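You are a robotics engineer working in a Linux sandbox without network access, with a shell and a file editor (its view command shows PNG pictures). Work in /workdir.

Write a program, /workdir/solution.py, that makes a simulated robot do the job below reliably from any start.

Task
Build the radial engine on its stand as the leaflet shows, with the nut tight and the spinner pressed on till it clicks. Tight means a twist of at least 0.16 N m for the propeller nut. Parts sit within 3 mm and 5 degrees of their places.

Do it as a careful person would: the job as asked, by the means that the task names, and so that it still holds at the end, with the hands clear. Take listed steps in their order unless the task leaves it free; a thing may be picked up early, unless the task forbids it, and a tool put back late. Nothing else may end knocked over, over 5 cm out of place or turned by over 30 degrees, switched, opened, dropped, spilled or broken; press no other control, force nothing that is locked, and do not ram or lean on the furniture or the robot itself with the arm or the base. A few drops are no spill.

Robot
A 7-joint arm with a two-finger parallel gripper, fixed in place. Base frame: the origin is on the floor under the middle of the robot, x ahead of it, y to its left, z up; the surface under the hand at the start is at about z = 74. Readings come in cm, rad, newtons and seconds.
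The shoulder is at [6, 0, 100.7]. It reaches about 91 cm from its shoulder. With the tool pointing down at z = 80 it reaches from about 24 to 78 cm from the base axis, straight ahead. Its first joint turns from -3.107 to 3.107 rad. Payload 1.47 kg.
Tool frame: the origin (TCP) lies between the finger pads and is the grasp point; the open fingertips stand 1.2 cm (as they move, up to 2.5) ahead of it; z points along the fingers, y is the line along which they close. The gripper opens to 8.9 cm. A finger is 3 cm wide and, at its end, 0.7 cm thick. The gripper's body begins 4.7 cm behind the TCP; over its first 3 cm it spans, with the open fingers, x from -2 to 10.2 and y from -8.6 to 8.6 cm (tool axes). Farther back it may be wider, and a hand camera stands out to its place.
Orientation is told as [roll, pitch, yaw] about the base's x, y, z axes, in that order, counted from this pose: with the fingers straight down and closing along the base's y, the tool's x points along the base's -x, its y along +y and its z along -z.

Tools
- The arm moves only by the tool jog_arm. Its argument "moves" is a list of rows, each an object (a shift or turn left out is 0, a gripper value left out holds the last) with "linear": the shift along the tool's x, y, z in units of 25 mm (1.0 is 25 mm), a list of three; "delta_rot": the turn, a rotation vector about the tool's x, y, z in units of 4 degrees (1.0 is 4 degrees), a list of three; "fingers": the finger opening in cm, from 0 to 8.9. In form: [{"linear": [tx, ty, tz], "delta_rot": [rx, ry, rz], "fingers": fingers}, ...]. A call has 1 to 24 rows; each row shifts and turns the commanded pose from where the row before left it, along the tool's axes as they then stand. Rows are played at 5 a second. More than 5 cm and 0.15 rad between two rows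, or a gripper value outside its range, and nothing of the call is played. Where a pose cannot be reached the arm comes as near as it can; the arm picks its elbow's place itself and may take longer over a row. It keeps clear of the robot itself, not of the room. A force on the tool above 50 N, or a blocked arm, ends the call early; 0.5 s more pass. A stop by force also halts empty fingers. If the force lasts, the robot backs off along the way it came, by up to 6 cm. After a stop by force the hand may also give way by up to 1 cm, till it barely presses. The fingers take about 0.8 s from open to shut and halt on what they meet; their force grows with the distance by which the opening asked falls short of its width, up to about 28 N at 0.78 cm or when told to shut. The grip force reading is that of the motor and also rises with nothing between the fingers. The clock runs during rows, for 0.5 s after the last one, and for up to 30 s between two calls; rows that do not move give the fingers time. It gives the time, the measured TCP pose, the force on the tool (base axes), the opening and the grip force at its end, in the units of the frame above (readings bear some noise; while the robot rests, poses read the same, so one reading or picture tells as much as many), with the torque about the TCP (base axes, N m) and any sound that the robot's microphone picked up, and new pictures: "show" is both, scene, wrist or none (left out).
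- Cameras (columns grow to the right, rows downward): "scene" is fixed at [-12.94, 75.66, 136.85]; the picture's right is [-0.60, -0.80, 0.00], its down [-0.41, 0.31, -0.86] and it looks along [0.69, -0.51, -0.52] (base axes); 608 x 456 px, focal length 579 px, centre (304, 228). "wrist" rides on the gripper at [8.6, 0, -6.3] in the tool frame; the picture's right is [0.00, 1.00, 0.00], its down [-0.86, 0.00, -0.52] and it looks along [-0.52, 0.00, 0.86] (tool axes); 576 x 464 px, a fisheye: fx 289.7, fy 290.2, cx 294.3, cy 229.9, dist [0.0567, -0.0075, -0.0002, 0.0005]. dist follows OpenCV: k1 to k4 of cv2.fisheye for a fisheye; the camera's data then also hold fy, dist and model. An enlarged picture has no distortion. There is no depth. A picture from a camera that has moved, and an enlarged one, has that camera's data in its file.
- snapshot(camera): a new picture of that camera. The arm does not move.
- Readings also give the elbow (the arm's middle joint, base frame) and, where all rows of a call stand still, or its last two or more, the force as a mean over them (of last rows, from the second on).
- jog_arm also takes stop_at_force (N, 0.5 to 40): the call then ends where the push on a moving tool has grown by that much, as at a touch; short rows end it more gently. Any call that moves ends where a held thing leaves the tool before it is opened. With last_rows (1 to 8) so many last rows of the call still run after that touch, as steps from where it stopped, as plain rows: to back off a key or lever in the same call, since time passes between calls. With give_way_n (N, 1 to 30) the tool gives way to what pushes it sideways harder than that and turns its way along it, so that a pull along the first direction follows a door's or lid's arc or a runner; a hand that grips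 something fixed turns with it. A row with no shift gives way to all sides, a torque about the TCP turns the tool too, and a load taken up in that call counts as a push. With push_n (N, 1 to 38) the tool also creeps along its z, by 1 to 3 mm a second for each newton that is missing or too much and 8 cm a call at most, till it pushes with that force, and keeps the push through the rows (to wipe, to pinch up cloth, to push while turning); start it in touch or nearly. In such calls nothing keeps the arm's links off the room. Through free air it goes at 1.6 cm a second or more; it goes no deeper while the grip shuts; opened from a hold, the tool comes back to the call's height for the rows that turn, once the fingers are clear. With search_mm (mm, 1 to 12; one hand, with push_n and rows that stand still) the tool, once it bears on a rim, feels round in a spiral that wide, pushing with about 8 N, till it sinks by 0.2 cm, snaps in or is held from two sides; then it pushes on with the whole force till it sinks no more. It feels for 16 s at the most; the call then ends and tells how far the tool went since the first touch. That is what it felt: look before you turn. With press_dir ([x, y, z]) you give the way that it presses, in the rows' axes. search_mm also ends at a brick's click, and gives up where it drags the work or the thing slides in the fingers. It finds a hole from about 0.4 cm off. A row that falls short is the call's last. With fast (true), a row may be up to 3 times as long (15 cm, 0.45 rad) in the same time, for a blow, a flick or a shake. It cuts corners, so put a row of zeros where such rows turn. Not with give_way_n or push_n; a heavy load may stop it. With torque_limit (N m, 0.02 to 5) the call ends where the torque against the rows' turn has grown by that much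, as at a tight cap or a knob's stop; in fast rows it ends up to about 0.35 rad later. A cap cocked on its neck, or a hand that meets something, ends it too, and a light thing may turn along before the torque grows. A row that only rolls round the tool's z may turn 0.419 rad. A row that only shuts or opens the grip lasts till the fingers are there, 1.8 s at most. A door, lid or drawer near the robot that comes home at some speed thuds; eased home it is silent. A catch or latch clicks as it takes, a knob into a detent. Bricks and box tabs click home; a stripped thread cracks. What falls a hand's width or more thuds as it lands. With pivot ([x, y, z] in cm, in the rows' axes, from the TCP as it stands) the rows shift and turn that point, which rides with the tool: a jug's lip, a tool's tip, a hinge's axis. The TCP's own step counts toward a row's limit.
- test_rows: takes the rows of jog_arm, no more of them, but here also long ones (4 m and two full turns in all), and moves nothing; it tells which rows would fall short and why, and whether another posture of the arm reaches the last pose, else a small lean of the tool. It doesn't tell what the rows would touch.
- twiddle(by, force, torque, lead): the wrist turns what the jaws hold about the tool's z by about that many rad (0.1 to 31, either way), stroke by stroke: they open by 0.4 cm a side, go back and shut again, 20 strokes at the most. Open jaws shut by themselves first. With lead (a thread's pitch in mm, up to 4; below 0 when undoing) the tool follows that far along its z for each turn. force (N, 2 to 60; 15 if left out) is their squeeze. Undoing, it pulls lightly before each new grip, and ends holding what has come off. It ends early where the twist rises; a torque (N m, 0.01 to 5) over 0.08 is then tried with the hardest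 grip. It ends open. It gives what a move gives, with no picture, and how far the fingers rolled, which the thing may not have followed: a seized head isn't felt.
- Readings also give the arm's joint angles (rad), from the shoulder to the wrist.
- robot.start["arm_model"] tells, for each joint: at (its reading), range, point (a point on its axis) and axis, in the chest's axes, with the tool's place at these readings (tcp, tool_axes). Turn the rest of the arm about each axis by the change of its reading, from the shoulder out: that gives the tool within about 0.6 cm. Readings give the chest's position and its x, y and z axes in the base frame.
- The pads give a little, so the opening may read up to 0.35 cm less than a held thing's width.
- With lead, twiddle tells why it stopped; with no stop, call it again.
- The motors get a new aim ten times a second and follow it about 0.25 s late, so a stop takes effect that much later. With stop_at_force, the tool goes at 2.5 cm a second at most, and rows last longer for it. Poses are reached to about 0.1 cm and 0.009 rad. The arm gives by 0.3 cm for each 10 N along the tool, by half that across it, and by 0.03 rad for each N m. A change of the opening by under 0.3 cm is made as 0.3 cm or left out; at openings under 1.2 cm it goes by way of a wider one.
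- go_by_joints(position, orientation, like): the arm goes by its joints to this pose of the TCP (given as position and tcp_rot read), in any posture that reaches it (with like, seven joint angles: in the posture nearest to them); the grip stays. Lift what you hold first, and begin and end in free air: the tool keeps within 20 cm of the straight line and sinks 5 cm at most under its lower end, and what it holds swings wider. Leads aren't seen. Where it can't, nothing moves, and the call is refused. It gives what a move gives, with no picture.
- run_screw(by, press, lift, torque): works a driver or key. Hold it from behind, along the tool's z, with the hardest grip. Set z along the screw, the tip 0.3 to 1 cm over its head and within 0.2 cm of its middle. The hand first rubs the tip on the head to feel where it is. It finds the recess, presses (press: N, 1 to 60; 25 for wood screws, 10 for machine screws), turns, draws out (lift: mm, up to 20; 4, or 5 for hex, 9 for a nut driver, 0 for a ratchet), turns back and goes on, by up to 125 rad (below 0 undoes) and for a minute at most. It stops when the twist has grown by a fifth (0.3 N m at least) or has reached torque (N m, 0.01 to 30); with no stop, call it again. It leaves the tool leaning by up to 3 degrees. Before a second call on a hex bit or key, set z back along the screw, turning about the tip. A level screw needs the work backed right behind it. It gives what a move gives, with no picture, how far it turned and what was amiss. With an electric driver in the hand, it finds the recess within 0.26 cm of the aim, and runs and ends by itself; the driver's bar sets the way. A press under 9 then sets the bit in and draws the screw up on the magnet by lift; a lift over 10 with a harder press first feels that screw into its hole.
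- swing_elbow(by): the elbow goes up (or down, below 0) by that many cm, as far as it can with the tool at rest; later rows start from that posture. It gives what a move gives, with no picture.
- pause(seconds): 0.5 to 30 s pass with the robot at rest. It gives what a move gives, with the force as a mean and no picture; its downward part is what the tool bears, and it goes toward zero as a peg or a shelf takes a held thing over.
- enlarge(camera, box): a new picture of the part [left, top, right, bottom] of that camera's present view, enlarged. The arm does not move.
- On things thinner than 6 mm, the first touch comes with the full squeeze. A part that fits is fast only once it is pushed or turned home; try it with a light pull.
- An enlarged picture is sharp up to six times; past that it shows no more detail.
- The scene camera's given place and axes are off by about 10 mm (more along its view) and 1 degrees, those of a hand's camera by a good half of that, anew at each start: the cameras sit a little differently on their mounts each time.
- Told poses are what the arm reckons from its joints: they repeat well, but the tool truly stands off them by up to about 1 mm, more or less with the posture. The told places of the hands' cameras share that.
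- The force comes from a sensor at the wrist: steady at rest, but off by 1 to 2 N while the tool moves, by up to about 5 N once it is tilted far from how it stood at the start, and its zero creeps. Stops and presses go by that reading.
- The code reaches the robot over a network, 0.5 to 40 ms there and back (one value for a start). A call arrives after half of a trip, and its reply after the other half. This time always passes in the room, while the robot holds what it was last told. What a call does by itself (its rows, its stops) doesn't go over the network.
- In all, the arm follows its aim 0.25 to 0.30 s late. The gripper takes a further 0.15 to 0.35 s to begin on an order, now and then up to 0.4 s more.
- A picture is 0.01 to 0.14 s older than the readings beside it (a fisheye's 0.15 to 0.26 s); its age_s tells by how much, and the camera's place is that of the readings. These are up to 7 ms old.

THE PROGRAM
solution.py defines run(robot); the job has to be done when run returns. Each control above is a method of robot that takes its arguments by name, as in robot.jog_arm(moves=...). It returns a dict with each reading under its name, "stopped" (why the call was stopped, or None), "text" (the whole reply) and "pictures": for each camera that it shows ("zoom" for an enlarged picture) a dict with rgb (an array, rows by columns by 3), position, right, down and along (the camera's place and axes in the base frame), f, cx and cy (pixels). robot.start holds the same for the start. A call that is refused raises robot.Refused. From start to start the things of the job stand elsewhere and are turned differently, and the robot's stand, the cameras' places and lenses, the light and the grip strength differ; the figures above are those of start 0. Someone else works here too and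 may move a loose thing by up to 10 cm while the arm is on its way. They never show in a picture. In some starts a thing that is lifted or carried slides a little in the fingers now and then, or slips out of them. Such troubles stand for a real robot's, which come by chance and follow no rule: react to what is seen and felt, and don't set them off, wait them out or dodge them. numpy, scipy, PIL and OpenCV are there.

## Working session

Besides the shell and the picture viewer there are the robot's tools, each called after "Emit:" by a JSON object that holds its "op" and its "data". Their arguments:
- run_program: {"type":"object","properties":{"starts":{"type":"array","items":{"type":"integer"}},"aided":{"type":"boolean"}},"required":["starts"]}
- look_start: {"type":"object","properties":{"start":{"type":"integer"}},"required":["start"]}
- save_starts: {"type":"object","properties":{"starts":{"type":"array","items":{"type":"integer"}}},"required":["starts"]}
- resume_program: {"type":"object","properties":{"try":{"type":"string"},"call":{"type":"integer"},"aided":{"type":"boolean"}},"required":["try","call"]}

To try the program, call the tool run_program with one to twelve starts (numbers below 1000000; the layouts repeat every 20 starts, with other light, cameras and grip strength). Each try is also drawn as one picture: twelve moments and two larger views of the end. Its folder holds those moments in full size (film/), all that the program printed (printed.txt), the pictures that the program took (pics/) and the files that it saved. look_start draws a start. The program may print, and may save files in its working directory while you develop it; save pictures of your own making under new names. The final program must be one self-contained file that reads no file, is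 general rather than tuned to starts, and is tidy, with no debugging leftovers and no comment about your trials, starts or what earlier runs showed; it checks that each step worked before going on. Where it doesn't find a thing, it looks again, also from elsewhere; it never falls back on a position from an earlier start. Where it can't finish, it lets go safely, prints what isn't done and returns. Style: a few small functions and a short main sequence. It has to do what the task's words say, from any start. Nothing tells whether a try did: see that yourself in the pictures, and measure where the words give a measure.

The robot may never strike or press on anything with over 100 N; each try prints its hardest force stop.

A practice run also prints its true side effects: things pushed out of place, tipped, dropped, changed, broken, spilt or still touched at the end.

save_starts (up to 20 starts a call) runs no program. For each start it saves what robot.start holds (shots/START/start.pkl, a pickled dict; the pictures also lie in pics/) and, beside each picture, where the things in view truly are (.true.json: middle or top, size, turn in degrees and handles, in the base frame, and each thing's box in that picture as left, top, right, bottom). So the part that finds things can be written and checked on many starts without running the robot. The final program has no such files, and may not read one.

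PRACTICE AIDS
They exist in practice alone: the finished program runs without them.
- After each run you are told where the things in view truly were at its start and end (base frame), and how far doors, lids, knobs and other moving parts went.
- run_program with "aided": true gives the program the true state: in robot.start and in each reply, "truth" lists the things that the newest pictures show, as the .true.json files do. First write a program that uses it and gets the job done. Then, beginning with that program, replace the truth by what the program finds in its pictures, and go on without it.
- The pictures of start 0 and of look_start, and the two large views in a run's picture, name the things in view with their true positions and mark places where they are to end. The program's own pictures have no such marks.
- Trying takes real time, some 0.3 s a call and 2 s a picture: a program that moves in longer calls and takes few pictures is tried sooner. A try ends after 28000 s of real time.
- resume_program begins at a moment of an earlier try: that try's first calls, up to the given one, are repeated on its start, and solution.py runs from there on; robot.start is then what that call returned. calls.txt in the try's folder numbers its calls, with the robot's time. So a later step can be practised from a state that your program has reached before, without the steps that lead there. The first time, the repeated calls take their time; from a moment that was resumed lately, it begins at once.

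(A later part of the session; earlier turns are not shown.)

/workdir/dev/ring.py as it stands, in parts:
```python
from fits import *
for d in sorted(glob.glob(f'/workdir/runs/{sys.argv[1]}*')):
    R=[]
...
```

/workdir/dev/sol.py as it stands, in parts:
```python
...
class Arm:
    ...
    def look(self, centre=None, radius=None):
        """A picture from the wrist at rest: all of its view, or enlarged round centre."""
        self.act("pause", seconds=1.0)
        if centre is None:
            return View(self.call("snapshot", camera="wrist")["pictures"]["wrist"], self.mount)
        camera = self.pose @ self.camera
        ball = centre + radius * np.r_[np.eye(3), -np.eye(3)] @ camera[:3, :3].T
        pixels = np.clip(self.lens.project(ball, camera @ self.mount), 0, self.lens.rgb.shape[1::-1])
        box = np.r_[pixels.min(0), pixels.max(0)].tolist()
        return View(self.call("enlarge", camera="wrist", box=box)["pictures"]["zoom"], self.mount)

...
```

```bash
cd /workdir; sed -n 140,166p runs/060_start93/calls.txt | tr '\n' ';'; echo; sed -n 244,256p runs/060_start95/calls.txt | tr '\n' ';'; echo; sed -n 200,212p runs/060_start97/calls.txt | tr '\n' ';'; echo
python - <<'E'
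import glob,os,cv2,numpy as np
cases=[(91,72),(93,164),(93,348),(94,305),(95,254),(95,397),(97,210),(98,295),(100,149),(101,71)]
tiles=[]
for s,c in cases:
    fs=sorted(f for f in glob.glob(f'runs/060_start{s}/pics/*.png') if int(os.path.basename(f)[:3])<c)
    f=fs[-1]; im=cv2.imread(f); im=cv2.resize(im,(300,300))
    cv2.putText(im,f'{s} {os.path.basename(f)[:-4]} <{c}',(4,16),0,0.5,(0,0,255),1)
    tiles.append(im)
cv2.imwrite('v/troubles.png',np.vstack([np.hstack(tiles[:5]),np.hstack(tiles[5:])]))
E
```

```text
140 248.2 s jog_arm;141 252.2 s jog_arm;142 253.7 s pause;143 253.8 s enlarge;144 255.0 s jog_arm;145 255.8 s jog_arm;146 256.9 s jog_arm;147 259.5 s jog_arm;148 260.9 s jog_arm;149 262.8 s jog_arm;150 267.8 s jog_arm;151 269.3 s pause;152 269.3 s enlarge;153 270.5 s jog_arm;154 271.5 s jog_arm;155 273.6 s jog_arm;156 274.6 s jog_arm;157 276.0 s jog_arm;158 277.6 s jog_arm;159 278.4 s jog_arm;160 279.9 s jog_arm;161 280.9 s jog_arm;162 282.1 s jog_arm;163 283.3 s jog_arm;164 284.1 s swing_elbow;165 289.5 s jog_arm;166 292.9 s jog_arm;
244 412.3 s jog_arm;245 413.8 s pause;246 413.8 s enlarge;247 415.0 s jog_arm;248 415.8 s jog_arm;249 416.9 s jog_arm;250 419.5 s jog_arm;251 420.6 s jog_arm;252 422.6 s jog_arm;253 424.3 s jog_arm;254 425.3 s swing_elbow;255 426.4 s jog_arm;256 428.0 s jog_arm;
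200 349.6 s pause;201 349.6 s enlarge;202 351.3 s jog_arm;203 354.7 s jog_arm;204 356.2 s pause;205 356.2 s enlarge;206 357.7 s jog_arm;207 358.5 s jog_arm;208 359.6 s jog_arm;209 362.2 s jog_arm;210 363.1 s swing_elbow;211 364.3 s jog_arm;212 365.8 s jog_arm;
```

View /workdir/v/troubles.png

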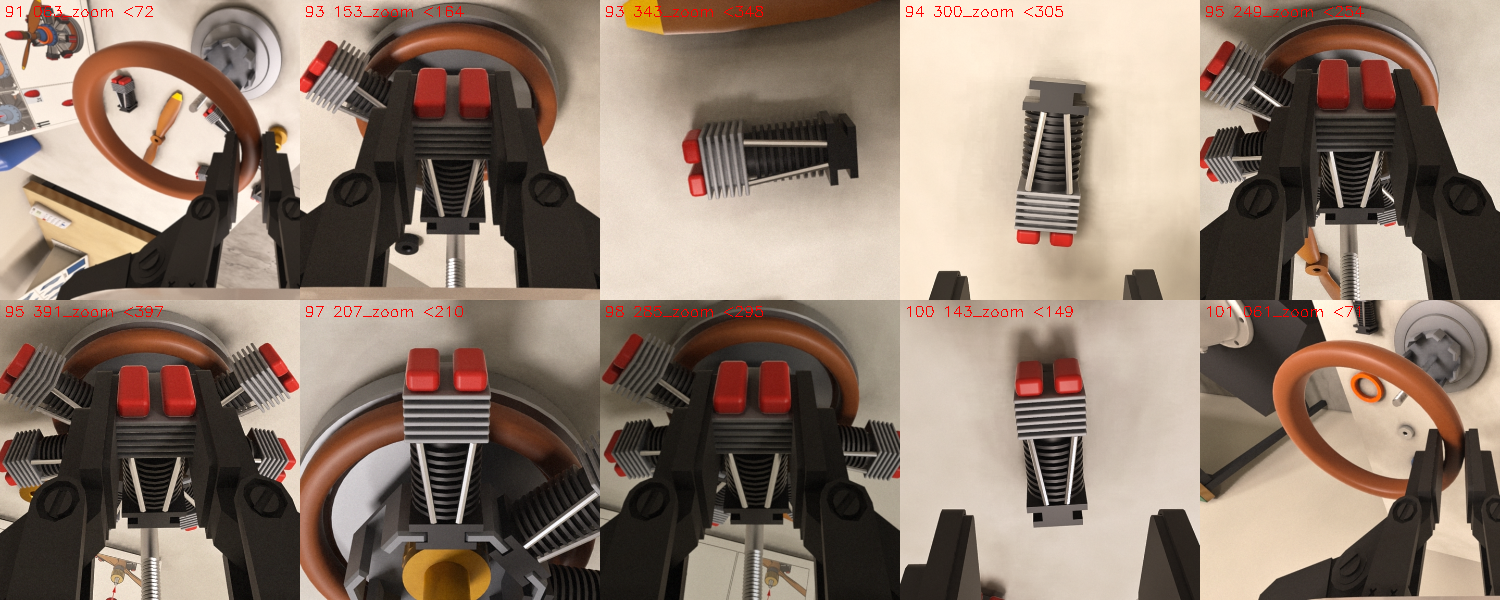

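```bash
cd /workdir; cat > dev/troubles.py <<'E'
"""usage: python dev/troubles.py RUNPREFIX -> v/troubles.png : last two pictures before each recovery"""
import glob,os,sys,cv2,numpy as np
tiles=[]
for d in sorted(glob.glob(f'runs/{sys.argv[1]}*'),key=lambda d:int(d.split('start')[1])):
    if len(sys.argv)>2 and d.split('start')[1] not in sys.argv[2:]: continue
    calls=[l.split() for l in open(d+'/calls.txt')]
    pics=sorted((f for f in glob.glob(d+'/pics/*.png') if not os.path.basename(f).startswith('000')),key=lambda f:int(os.path.basename(f).split('_')[0]))
    shots=[int(c[0]) for c in calls if c[3] in('snapshot','enlarge')]
    assert len(shots)==len(pics),(len(shots),len(pics))
    for c in calls:
        if c[3]=='swing_elbow':
            k=max(i for i,s in enumerate(shots) if s<int(c[0]))
            im=cv2.resize(cv2.imread(pics[k]),(300,300))
            cv2.putText(im,f'{d.split("start")[1]} call {shots[k]} <{c[0]}',(4,16),0,0.5,(0,0,255),1)
            tiles.append(im)
while len(tiles)%5: tiles.append(np.zeros_like(tiles[0]))
cv2.imwrite('v/troubles.png',np.vstack([np.hstack(tiles[i:i+5]) for i in range(0,len(tiles),5)]))
E
python dev/troubles.py 060_
```

```text
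(no output)
```

View /workdir/v/troubles.png

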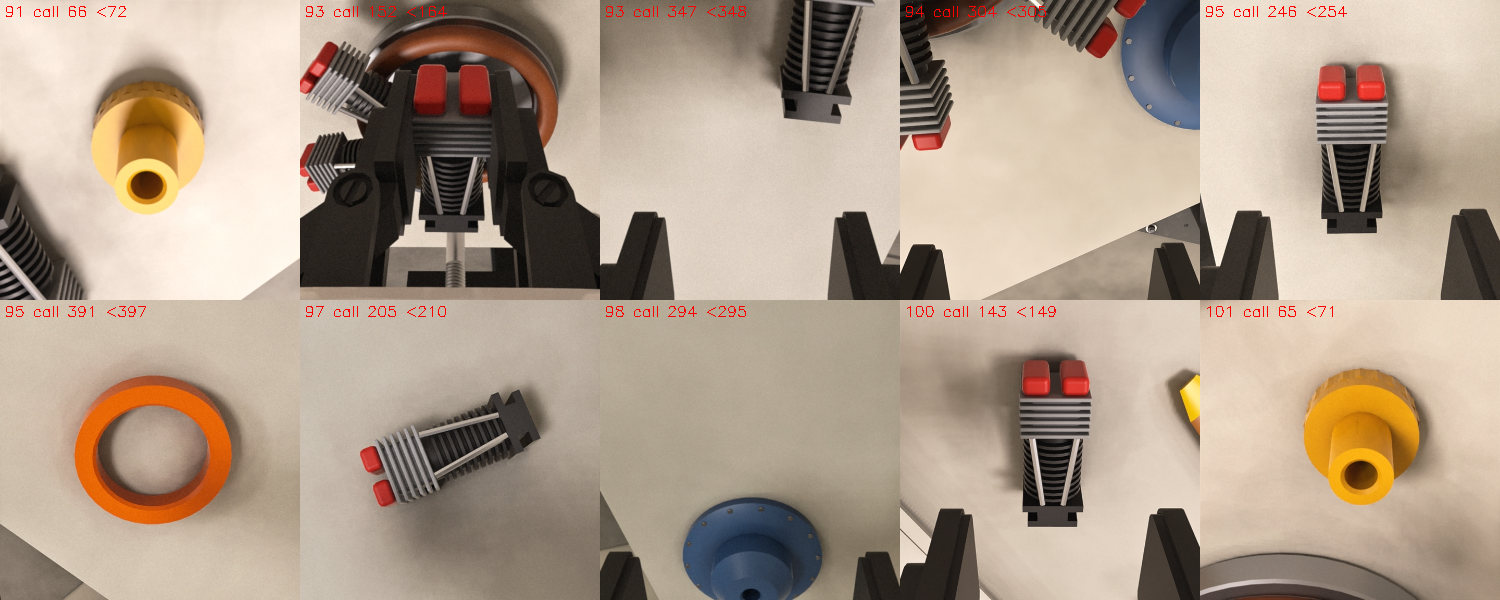

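Emit:
{"op": "run_program", "data": {"starts": [103,104,105,106,107,108,109,110]}}

```text
start 103: the program ran to its end; ended at 994 s after 514 calls; force stops 0; side effects: none; picture: runs/061_start103/film.png
truly, at the start (base frame, cm): exhaust ring middle [42.3, 36.3, 74.7], turned -42.0 degrees; cam gear middle [11.3, 42.5, 75.7], turned 98.0 degrees; nose case middle [27.8, 30.4, 75.5], turned -41.0 degrees; ignition ring middle [57.7, 10.7, 74.5], turned -30.0 degrees; drive washer middle [40.6, 21.2, 74.5], turned -176.0 degrees; two-blade propeller middle [14.4, 79.4, 74.6], turned 139.0 degrees; pressure washer middle [63.6, 25.3, 74.4], turned -126.0 degrees; engine cylinder middle [27.5, 63.3, 75.2], turned 79.0 degrees; engine cylinder middle [16.5, 36.9, 75.2], turned 122.0 degrees; engine cylinder middle [9.1, 68.0, 75.2], turned 28.0 degrees; engine cylinder middle [9.5, 52.6, 75.2], turned 73.0 degrees; engine cylinder middle [6.1, 58.8, 75.2], turned -145.0 degrees; engine cylinder middle [-1.6, 64.8, 75.2], turned 85.0 degrees; engine cylinder middle [1.6, 77.1, 75.2], turned -28.0 degrees; propeller nut middle [42.1, 14.8, 74.5], turned 96.0 degrees; spinner middle [49.0, 45.6, 75.4], turned 87.0 degrees
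truly, at the end (base frame, cm): exhaust ring middle [26.1, 47.3, 76.3], turned -17.0 degrees; nose case middle [26.2, 47.4, 81.5], turned -29.0 degrees; ignition ring middle [26.2, 47.4, 81.3], turned 31.0 degrees; drive washer middle [26.2, 47.4, 83.5], turned -147.0 degrees; two-blade propeller middle [26.2, 47.4, 84.6], turned 135.0 degrees; pressure washer middle [26.1, 47.4, 85.7], turned -82.0 degrees; engine cylinder middle [30.3, 51.4, 78.7], turned 45.0 degrees; engine cylinder middle [25.5, 53.1, 78.7], turned 96.0 degrees; engine cylinder middle [29.2, 42.5, 78.7], turned -58.0 degrees; engine cylinder middle [31.9, 46.7, 78.7], turned -6.0 degrees; engine cylinder middle [21.3, 50.4, 78.7], turned 148.0 degrees; engine cylinder middle [20.7, 45.5, 78.7], turned -161.0 degrees; engine cylinder middle [24.2, 41.9, 78.7], turned -109.0 degrees; propeller nut middle [26.2, 47.4, 86.7], turned 142.0 degrees; spinner middle [26.2, 47.4, 88.8], turned 102.0 degrees; crankcase stand middle [26.2, 47.4, 81.1], turned -45.0 degrees
The engine is built.

start 104: the program ran to its end; ended at 1103 s after 577 calls; force stops 0; side effects: none; picture: runs/061_start104/film.png
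truly, at the start (base frame, cm): exhaust ring middle [75.5, -19.1, 74.7], turned -158.0 degrees; cam gear middle [51.9, 4.7, 75.7], turned 44.0 degrees; nose case middle [57.7, -9.5, 75.5], turned -110.0 degrees; ignition ring middle [62.4, 2.5, 74.5], turned 105.0 degrees; drive washer middle [54.4, 30.1, 74.5], turned 162.0 degrees; two-blade propeller middle [70.9, 43.1, 74.6], turned -92.0 degrees; pressure washer middle [66.4, -6.9, 74.4], turned 121.0 degrees; engine cylinder middle [46.2, 26.0, 75.2], turned -68.0 degrees; engine cylinder middle [60.1, 37.4, 75.2], turned 119.0 degrees; engine cylinder middle [51.7, 49.0, 75.2], turned 63.0 degrees; engine cylinder middle [48.5, 39.3, 75.2], turned -120.0 degrees; engine cylinder middle [65.8, 34.8, 75.2], turned -88.0 degrees; engine cylinder middle [53.5, 62.9, 75.2], turned -115.0 degrees; engine cylinder middle [63.6, 54.2, 75.2], turned 132.0 degrees; propeller nut middle [45.4, -7.3, 74.5], turned 176.0 degrees; spinner middle [48.4, -15.1, 75.4], turned 172.0 degrees
truly, at the end (base frame, cm): exhaust ring middle [62.0, 20.1, 76.3], turned -117.0 degrees; nose case middle [62.0, 20.1, 81.5], turned -77.0 degrees; ignition ring middle [62.0, 20.1, 81.3], turned 120.0 degrees; drive washer middle [62.0, 20.0, 83.5], turned 147.0 degrees; two-blade propeller middle [62.0, 20.0, 84.6], turned -90.0 degrees; pressure washer middle [62.0, 20.1, 85.7], turned 151.0 degrees; engine cylinder middle [60.7, 14.4, 78.7], turned -103.0 degrees; engine cylinder middle [60.7, 25.7, 78.7], turned 103.0 degrees; engine cylinder middle [65.6, 24.5, 78.7], turned 51.0 degrees; engine cylinder middle [67.8, 20.0, 78.7], turned 0.0 degrees; engine cylinder middle [65.6, 15.5, 78.7], turned -51.0 degrees; engine cylinder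 middle [56.8, 17.5, 78.7], turned -154.0 degrees; engine cylinder middle [56.8, 22.5, 78.7], turned 154.0 degrees; propeller nut middle [62.0, 20.0, 86.7], turned -154.0 degrees; spinner middle [62.0, 20.0, 88.8], turned -144.0 degrees; crankcase stand middle [62.0, 20.0, 81.1], turned -90.0 degrees
Trouble: the cam gear was missed
The engine is built.

start 105: the program ran to its end; ended at 1025 s after 542 calls; force stops 0; side effects: none; picture: runs/061_start105/film.png
truly, at the start (base frame, cm): exhaust ring middle [53.5, -3.1, 74.7], turned -88.0 degrees; cam gear middle [40.3, 19.9, 75.7], turned -17.0 degrees; nose case middle [45.6, -16.6, 75.5], turned -105.0 degrees; ignition ring middle [67.0, -12.2, 74.5], turned -106.0 degrees; drive washer middle [40.8, 2.4, 74.5], turned 57.0 degrees; two-blade propeller middle [61.5, 56.7, 74.6], turned 89.0 degrees; pressure washer middle [66.8, 4.1, 74.4], turned 137.0 degrees; engine cylinder middle [55.8, 40.4, 75.2], turned 115.0 degrees; engine cylinder middle [79.0, 42.7, 75.2], turned 108.0 degrees; engine cylinder middle [67.4, 26.0, 75.2], turned 52.0 degrees; engine cylinder middle [46.0, 45.0, 75.2], turned -129.0 degrees; engine cylinder middle [39.9, 31.6, 75.2], turned -170.0 degrees; engine cylinder middle [43.0, 58.2, 75.2], turned 158.0 degrees; engine cylinder middle [54.5, 56.1, 75.2], turned 23.0 degrees; propeller nut middle [45.3, 7.8, 74.5], turned 30.0 degrees; spinner middle [55.6, 8.5, 75.4], turned 146.0 degrees
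truly, at the end (base frame, cm): exhaust ring middle [52.1, 20.0, 76.3], turned -63.0 degrees; nose case middle [52.0, 20.0, 81.5], turned -60.0 degrees; ignition ring middle [52.0, 20.0, 81.3], turned -75.0 degrees; drive washer middle [52.0, 20.0, 83.5], turned 72.0 degrees; two-blade propeller middle [52.0, 20.0, 84.6], turned 90.0 degrees; pressure washer middle [52.0, 20.0, 85.7], turned 152.0 degrees; engine cylinder middle [57.8, 20.0, 78.7], turned 0.0 degrees; engine cylinder middle [46.8, 22.5, 78.7], turned 154.0 degrees; engine cylinder middle [55.6, 24.6, 78.7], turned 51.0 degrees; engine cylinder middle [55.6, 15.5, 78.7], turned -51.0 degrees; engine cylinder middle [50.7, 25.7, 78.7], turned 103.0 degrees; engine cylinder middle [46.8, 17.5, 78.7], turned -154.0 degrees; engine cylinder middle [50.7, 14.4, 78.7], turned -103.0 degrees; propeller nut middle [52.0, 20.0, 86.7], turned -30.0 degrees; spinner middle [52.0, 20.0, 88.8], turned 165.0 degrees; crankcase stand middle [52.0, 20.0, 81.1], turned -90.0 degrees
The engine is built.

start 106: the program ran to its end; ended at 1127 s after 561 calls; force stops 0; side effects: none; picture: runs/061_start106/film.png
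truly, at the start (base frame, cm): exhaust ring middle [61.1, -8.1, 74.7], turned 0.0 degrees; cam gear middle [60.6, 21.9, 75.7], turned 169.0 degrees; nose case middle [47.1, -10.8, 75.5], turned -46.0 degrees; ignition ring middle [77.6, -24.2, 74.5], turned 134.0 degrees; drive washer middle [55.0, -24.6, 74.5], turned -137.0 degrees; two-blade propeller middle [66.9, 34.7, 74.6], turned -93.0 degrees; pressure washer middle [54.4, -31.4, 74.4], turned 92.0 degrees; engine cylinder middle [45.2, 11.5, 75.2], turned -95.0 degrees; engine cylinder middle [53.2, 22.6, 75.2], turned -176.0 degrees; engine cylinder middle [46.4, 35.1, 75.2], turned -167.0 degrees; engine cylinder middle [49.2, 49.1, 75.2], turned 84.0 degrees; engine cylinder middle [55.6, 27.6, 75.2], turned 168.0 degrees; engine cylinder middle [77.2, 40.2, 75.2], turned -116.0 degrees; engine cylinder middle [42.1, 50.5, 75.2], turned 49.0 degrees; propeller nut middle [73.2, -1.6, 74.5], turned 163.0 degrees; spinner middle [48.7, -20.3, 75.4], turned -157.0 degrees
truly, at the end (base frame, cm): exhaust ring middle [57.0, 10.1, 76.3], turned 15.0 degrees; nose case middle [57.0, 10.1, 81.5], turned -16.0 degrees; ignition ring middle [57.0, 10.1, 81.3], turned 163.0 degrees; drive washer middle [57.0, 10.0, 83.5], turned -93.0 degrees; two-blade propeller middle [57.0, 10.0, 84.6], turned -90.0 degrees; pressure washer middle [57.0, 10.0, 85.7], turned 136.0 degrees; engine cylinder middle [55.7, 4.4, 78.7], turned -103.0 degrees; engine cylinder middle [55.7, 15.7, 78.7], turned 103.0 degrees; engine cylinder middle [51.8, 12.5, 78.7], turned 154.0 degrees; engine cylinder middle [62.8, 10.0, 78.7], turned 0.0 degrees; engine cylinder middle [60.6, 14.6, 78.7], turned 51.0 degrees; engine cylinder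 middle [60.6, 5.5, 78.7], turned -51.0 degrees; engine cylinder middle [51.8, 7.5, 78.7], turned -154.0 degrees; propeller nut middle [57.0, 10.0, 86.7], turned -130.0 degrees; spinner middle [57.0, 10.0, 88.8], turned -127.0 degrees; crankcase stand middle [57.0, 10.0, 81.1], turned -90.0 degrees
Trouble: stopped in row 7: the held thing left the tool; the commanded pose is now the measured one
The engine is built.

start 107: the program ran to its end; ended at 1028 s after 552 calls; force stops 0; side effects: none; picture: runs/061_start107/film.png
truly, at the start (base frame, cm): exhaust ring middle [61.5, 29.4, 74.7], turned -126.0 degrees; cam gear middle [31.2, 31.3, 75.7], turned 65.0 degrees; nose case middle [51.0, 47.2, 75.5], turned 28.0 degrees; ignition ring middle [65.0, 10.0, 74.5], turned -80.0 degrees; drive washer middle [57.7, 42.6, 74.5], turned 131.0 degrees; two-blade propeller middle [23.2, 75.8, 74.6], turned 130.0 degrees; pressure washer middle [79.7, 33.0, 74.4], turned -78.0 degrees; engine cylinder middle [23.1, 57.2, 75.2], turned 68.0 degrees; engine cylinder middle [2.6, 62.2, 75.2], turned 129.0 degrees; engine cylinder middle [16.9, 70.3, 75.2], turned 117.0 degrees; engine cylinder middle [21.7, 40.3, 75.2], turned -40.0 degrees; engine cylinder middle [13.6, 50.0, 75.2], turned -123.0 degrees; engine cylinder middle [32.0, 56.5, 75.2], turned 62.0 degrees; engine cylinder middle [39.6, 63.2, 75.2], turned -56.0 degrees; propeller nut middle [44.1, 26.4, 74.5], turned 91.0 degrees; spinner middle [49.3, 23.9, 75.4], turned 73.0 degrees
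truly, at the end (base frame, cm): exhaust ring middle [36.8, 43.9, 76.3], turned -85.0 degrees; nose case middle [36.8, 43.8, 81.5], turned 43.0 degrees; ignition ring middle [36.8, 43.9, 81.3], turned -37.0 degrees; drive washer middle [36.8, 43.9, 83.5], turned 147.0 degrees; two-blade propeller middle [36.8, 43.8, 84.6], turned 135.0 degrees; pressure washer middle [36.8, 43.9, 85.7], turned -48.0 degrees; engine cylinder middle [36.1, 49.6, 78.7], turned 96.0 degrees; engine cylinder middle [34.8, 38.4, 78.7], turned -109.0 degrees; engine cylinder middle [31.3, 41.9, 78.7], turned -161.0 degrees; engine cylinder middle [39.8, 38.9, 78.7], turned -58.0 degrees; engine cylinder middle [31.9, 46.9, 78.7], turned 148.0 degrees; engine cylinder middle [40.9, 47.9, 78.7], turned 45.0 degrees; engine cylinder middle [42.5, 43.2, 78.7], turned -6.0 degrees; propeller nut middle [36.8, 43.8, 86.7], turned 105.0 degrees; spinner middle [36.8, 43.8, 88.8], turned 103.0 degrees; crankcase stand middle [36.8, 43.8, 81.1], turned -45.0 degrees
The engine is built.

start 108: the program ran to its end; ended at 1455 s after 745 calls; force stops 0; side effects: none; picture: runs/061_start108/film.png
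truly, at the start (base frame, cm): exhaust ring middle [44.0, -30.8, 74.7], turned -138.0 degrees; cam gear middle [60.7, -28.8, 75.7], turned 113.0 degrees; nose case middle [37.0, -49.6, 75.5], turned 168.0 degrees; ignition ring middle [24.5, -29.0, 74.5], turned -11.0 degrees; drive washer middle [42.6, -16.4, 74.5], turned 53.0 degrees; two-blade propeller middle [83.2, -5.3, 74.6], turned 153.0 degrees; pressure washer middle [14.2, -40.5, 74.4], turned 95.0 degrees; engine cylinder middle [76.6, -17.6, 75.2], turned -44.0 degrees; engine cylinder middle [57.0, -6.0, 75.2], turned -172.0 degrees; engine cylinder middle [44.8, -8.4, 75.2], turned -76.0 degrees; engine cylinder middle [64.4, -1.8, 75.2], turned -111.0 degrees; engine cylinder middle [72.3, 13.1, 75.2], turned -153.0 degrees; engine cylinder middle [87.9, 11.3, 75.2], turned -171.0 degrees; engine cylinder middle [60.5, 7.6, 75.2], turned 56.0 degrees; propeller nut middle [27.9, -37.7, 74.5], turned -117.0 degrees; spinner middle [24.8, -48.0, 75.4], turned -173.0 degrees
truly, at the end (base frame, cm): exhaust ring middle [54.5, -19.2, 76.3], turned -138.0 degrees; nose case middle [54.5, -19.1, 81.5], turned -164.0 degrees; ignition ring middle [54.4, -19.1, 81.3], turned 19.0 degrees; drive washer middle [54.5, -19.1, 83.5], turned -38.0 degrees; two-blade propeller middle [54.5, -19.1, 84.6], turned -135.0 degrees; pressure washer middle [54.5, -19.1, 85.7], turned 154.0 degrees; engine cylinder middle [60.2, -18.5, 78.7], turned 6.0 degrees; engine cylinder middle [53.8, -24.9, 78.7], turned -96.0 degrees; engine cylinder middle [58.6, -23.2, 78.7], turned -45.0 degrees; engine cylinder middle [49.5, -22.2, 78.7], turned -148.0 degrees; engine cylinder middle [49.0, -17.2, 78.7], turned 161.0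 degrees; engine cylinder middle [52.6, -13.6, 78.7], turned 109.0 degrees; engine cylinder middle [57.5, -14.2, 78.7], turned 58.0 degrees; propeller nut middle [54.4, -19.1, 86.7], turned -72.0 degrees; spinner middle [54.4, -19.1, 88.8], turned -128.0 degrees; crankcase stand middle [54.4, -19.1, 81.1], turned -135.0 degrees
Trouble: the cylinder has slid in the fingers
Trouble: the cylinder sticks
Trouble: stopped in row 7: the held thing left the tool; the commanded pose is now the measured one
The engine is built.

start 109: the program ran to its end; ended at 1051 s after 535 calls; force stops 0; side effects: none; picture: runs/061_start109/film.png
truly, at the start (base frame, cm): exhaust ring middle [46.7, 40.1, 74.7], turned 45.0 degrees; cam gear middle [10.7, 52.2, 75.7], turned -18.0 degrees; nose case middle [42.3, 25.5, 75.5], turned 51.0 degrees; ignition ring middle [57.3, 33.4, 74.5], turned 72.0 degrees; drive washer middle [19.0, 38.0, 74.5], turned 24.0 degrees; two-blade propeller middle [26.5, 72.0, 74.6], turned -48.0 degrees; pressure washer middle [32.1, 25.7, 74.4], turned 24.0 degrees; engine cylinder middle [9.0, 61.1, 75.2], turned 43.0 degrees; engine cylinder middle [41.3, 58.6, 75.2], turned -93.0 degrees; engine cylinder middle [-0.8, 61.1, 75.2], turned 145.0 degrees; engine cylinder middle [3.8, 77.2, 75.2], turned 171.0 degrees; engine cylinder middle [20.9, 60.8, 75.2], turned -105.0 degrees; engine cylinder middle [12.2, 69.7, 75.2], turned 27.0 degrees; engine cylinder middle [16.0, 46.0, 75.2], turned -166.0 degrees; propeller nut middle [50.6, 29.7, 74.5], turned 37.0 degrees; spinner middle [48.3, 17.7, 75.4], turned -8.0 degrees
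truly, at the end (base frame, cm): exhaust ring middle [29.8, 50.9, 76.3], turned 71.0 degrees; nose case middle [29.7, 50.9, 81.5], turned 82.0 degrees; ignition ring middle [29.6, 50.9, 81.3], turned 103.0 degrees; drive washer middle [29.7, 50.9, 83.5], turned 23.0 degrees; two-blade propeller middle [29.7, 50.9, 84.6], turned -45.0 degrees; pressure washer middle [29.7, 50.9, 85.7], turned 38.0 degrees; engine cylinder middle [33.8, 55.0, 78.7], turned 45.0 degrees; engine cylinder middle [35.4, 50.2, 78.7], turned -6.0 degrees; engine cylinder middle [24.2, 49.0, 78.7], turned -161.0 degrees; engine cylinder middle [27.8, 45.5, 78.7], turned -109.0 degrees; engine cylinder middle [24.8, 54.0, 78.7], turned 148.0 degrees; engine cylinder middle [32.8, 46.0, 78.7], turned -58.0 degrees; engine cylinder middle [29.1, 56.7, 78.7], turned 96.0 degrees; propeller nut middle [29.7, 50.9, 86.7], turned 66.0 degrees; spinner middle [29.7, 50.9, 88.8], turned 37.0 degrees; crankcase stand middle [29.7, 50.9, 81.1], turned -45.0 degrees
The engine is built.

start 110: the program ran to its end; ended at 1273 s after 661 calls; force stops 0; side effects: none; picture: runs/061_start110/film.png
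truly, at the start (base frame, cm): exhaust ring middle [61.9, 41.3, 74.7], turned -30.0 degrees; cam gear middle [68.7, 26.7, 75.7], turned 105.0 degrees; nose case middle [78.0, 34.8, 75.5], turned 92.0 degrees; ignition ring middle [73.7, 17.0, 74.5], turned 104.0 degrees; drive washer middle [51.8, 20.7, 74.5], turned -119.0 degrees; two-blade propeller middle [38.5, 70.8, 74.6], turned 139.0 degrees; pressure washer middle [64.6, 15.9, 74.4], turned -104.0 degrees; engine cylinder middle [7.9, 69.8, 75.2], turned 137.0 degrees; engine cylinder middle [33.4, 57.7, 75.2], turned -177.0 degrees; engine cylinder middle [24.2, 72.5, 75.2], turned 96.0 degrees; engine cylinder middle [16.1, 59.8, 75.2], turned -94.0 degrees; engine cylinder middle [46.7, 30.6, 75.2], turned -103.0 degrees; engine cylinder middle [38.9, 39.4, 75.2], turned 157.0 degrees; engine cylinder middle [32.1, 66.8, 75.2], turned 25.0 degrees; propeller nut middle [47.0, 40.1, 74.5], turned 148.0 degrees; spinner middle [56.9, 30.0, 75.4], turned 48.0 degrees
truly, at the end (base frame, cm): exhaust ring middle [43.9, 50.9, 76.3], turned -4.0 degrees; nose case middle [43.8, 50.9, 81.5], turned 120.0 degrees; ignition ring middle [43.8, 50.9, 81.3], turned 147.0 degrees; drive washer middle [43.9, 50.9, 83.5], turned -89.0 degrees; two-blade propeller middle [43.9, 50.9, 84.6], turned 135.0 degrees; pressure washer middle [43.9, 51.0, 85.7], turned -59.0 degrees; engine cylinder middle [41.9, 45.5, 78.7], turned -109.0 degrees; engine cylinder middle [38.9, 54.0, 78.7], turned 148.0 degrees; engine cylinder middle [38.4, 49.0, 78.7], turned -161.0 degrees; engine cylinder middle [49.6, 50.2, 78.7], turned -6.0 degrees; engine cylinder middle [46.9, 46.0, 78.7], turned -58.0 degrees; engine cylinder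 middle [43.2, 56.7, 78.7], turned 96.0 degrees; engine cylinder middle [47.9, 55.0, 78.7], turned 45.0 degrees; propeller nut middle [43.8, 50.9, 86.7], turned -166.0 degrees; spinner middle [43.8, 50.9, 88.8], turned 75.0 degrees; crankcase stand middle [43.8, 50.9, 81.1], turned -45.0 degrees
Trouble: the cylinder has slid in the fingers
Trouble: the spinner was missed
The engine is built.
```

```bash
cd /workdir; ls runs/061_start108/film | tr '\n' ' '; echo; python dev/troubles.py 061_
python - <<'E'
import glob,os,cv2,numpy as np
tiles=[]
for d in sorted(glob.glob('runs/060_*')+glob.glob('runs/061_*'),key=lambda d:int(d.split('start')[1])):
    f=max(glob.glob(d+'/pics/*.png'),key=lambda f:int(os.path.basename(f).split('_')[0]))
    films=sorted(glob.glob(d+'/film/*scene*.png')) or sorted(glob.glob(d+'/film/*.png'))
    im=cv2.resize(cv2.imread(films[-1]),(320,240),interpolation=cv2.INTER_AREA)
    cv2.putText(im,d.split('start')[1],(4,18),0,0.6,(0,0,255),2)
    tiles.append(im)
cv2.imwrite('v/ends.png',np.vstack([np.hstack(tiles[i:i+5]) for i in range(0,20,5)]))
E
cmp solution.py runs/061_start110/solution.py && cmp solution.py runs/060_start91/solution.py && echo same
grep -n -E "open\(|pickle|truth|imread|imwrite|np\.load|np\.save|debug|start [0-9]" solution.py; grep -c "The engine is built" runs/06[01]_*/printed.txt | grep -c ":1"; cat runs/06[01]_*/printed.txt | sort | uniq -c; grep -l Trouble runs/06[01]_*/printed.txt | wc -l
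```

```text
00_0s.png 01_47s.png 02_95s.png 03_156s.png 04_225s.png 05_320s.png 06_449s.png 07_616s.png 08_805s.png 09_992s.png 10_1189s.png 11_1455s.png 
same
405:    """Fits a shape's edges to a picture, starting within about reach of the truth.
20
     20 The engine is built.
      1 Trouble: no cylinder where it was expected
      2 Trouble: no nose case where it was expected
      1 Trouble: stopped in row 5: the held thing left the tool; the commanded pose is now the measured one
      2 Trouble: stopped in row 7: the held thing left the tool; the commanded pose is now the measured one
      3 Trouble: the cam gear was missed
      2 Trouble: the cylinder has slid in the fingers
      2 Trouble: the cylinder sticks
      1 Trouble: the cylinder was missed
      1 Trouble: the fingers met something on the way to the cylinder
      1 Trouble: the ignition ring was missed
      1 Trouble: the spinner was missed
12
```

View /workdir/v/ends.png

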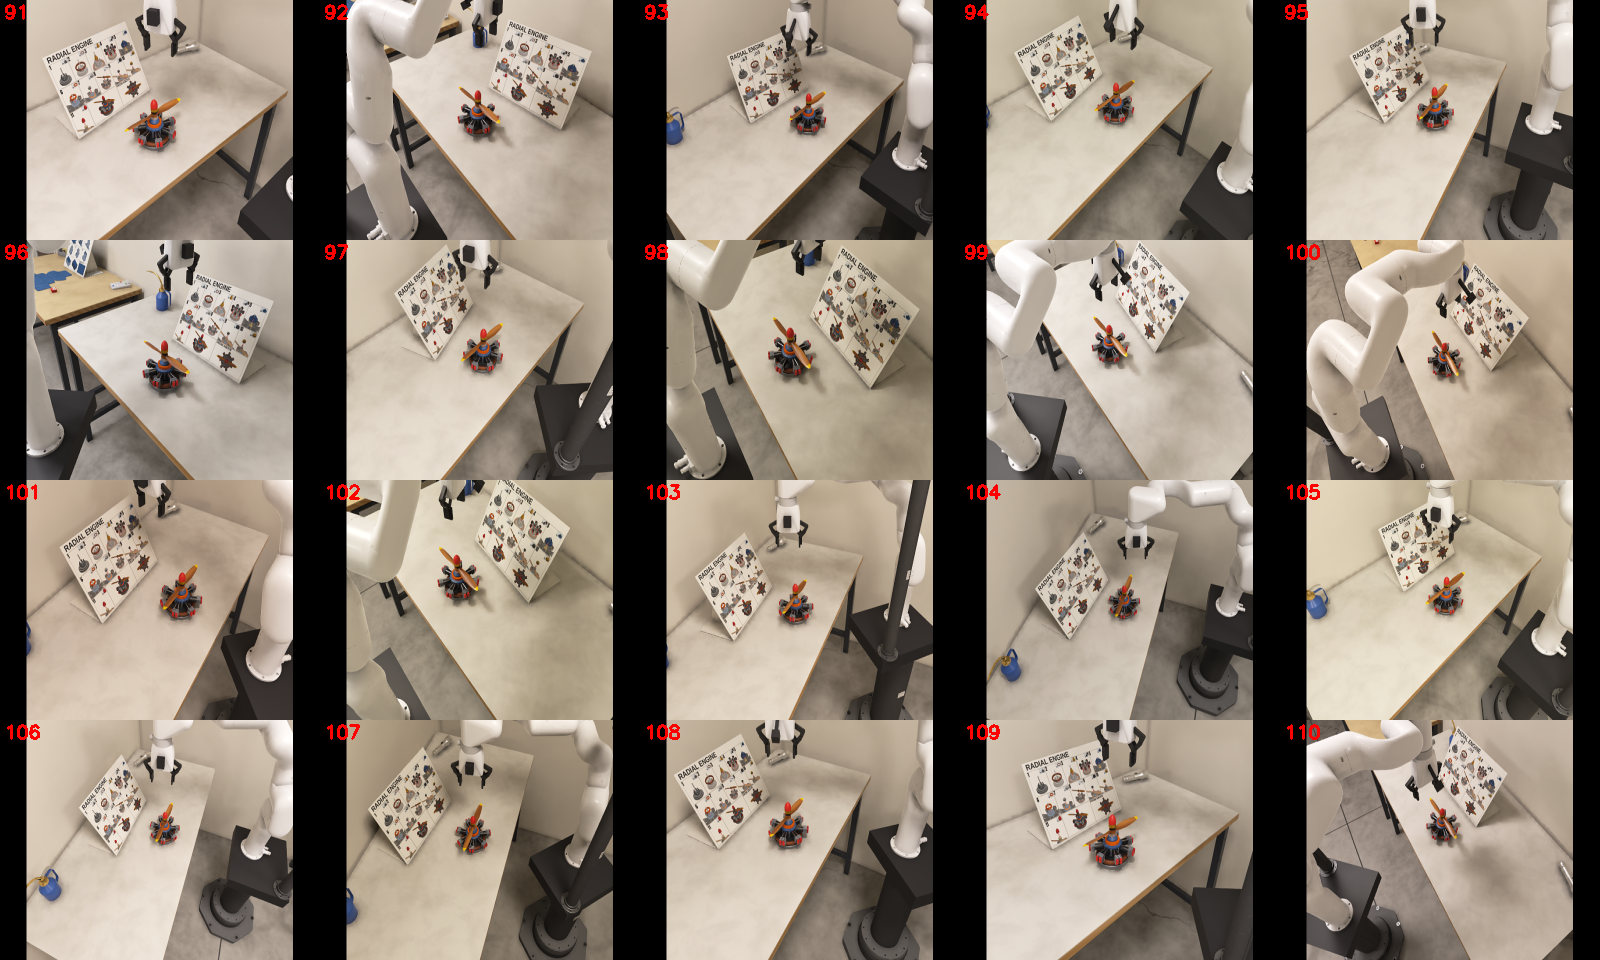

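View /workdir/v/troubles.png

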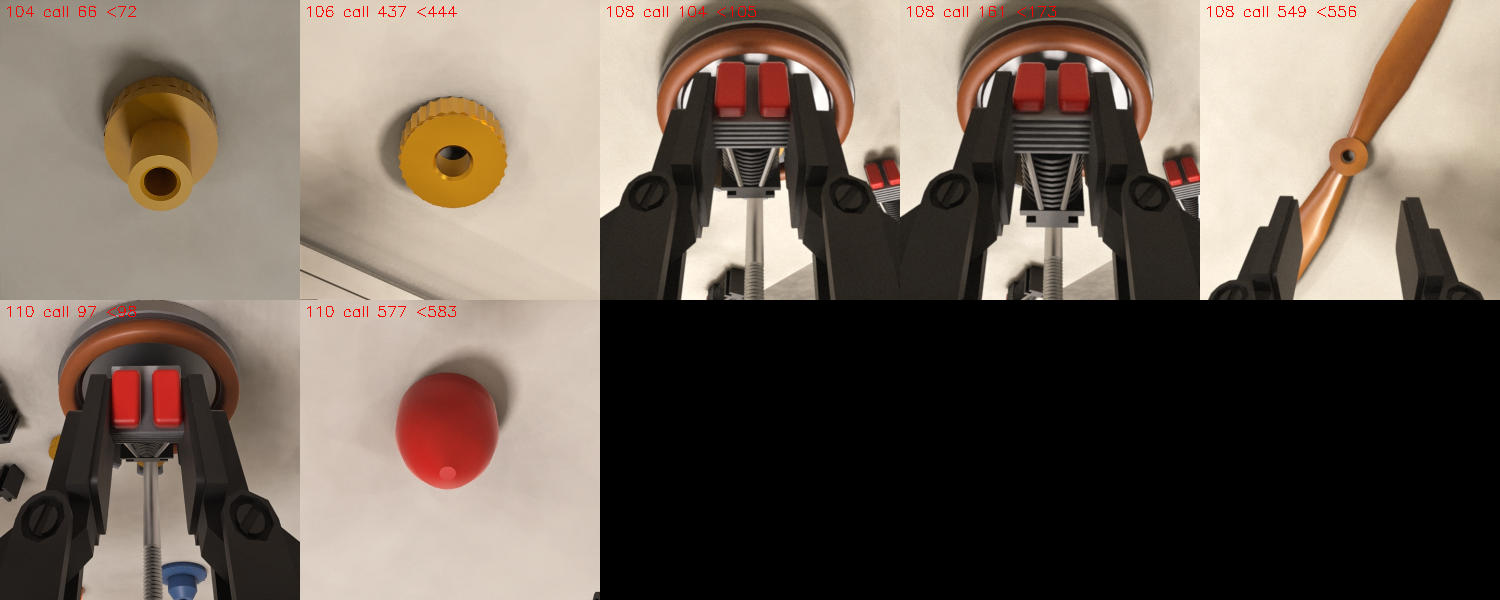

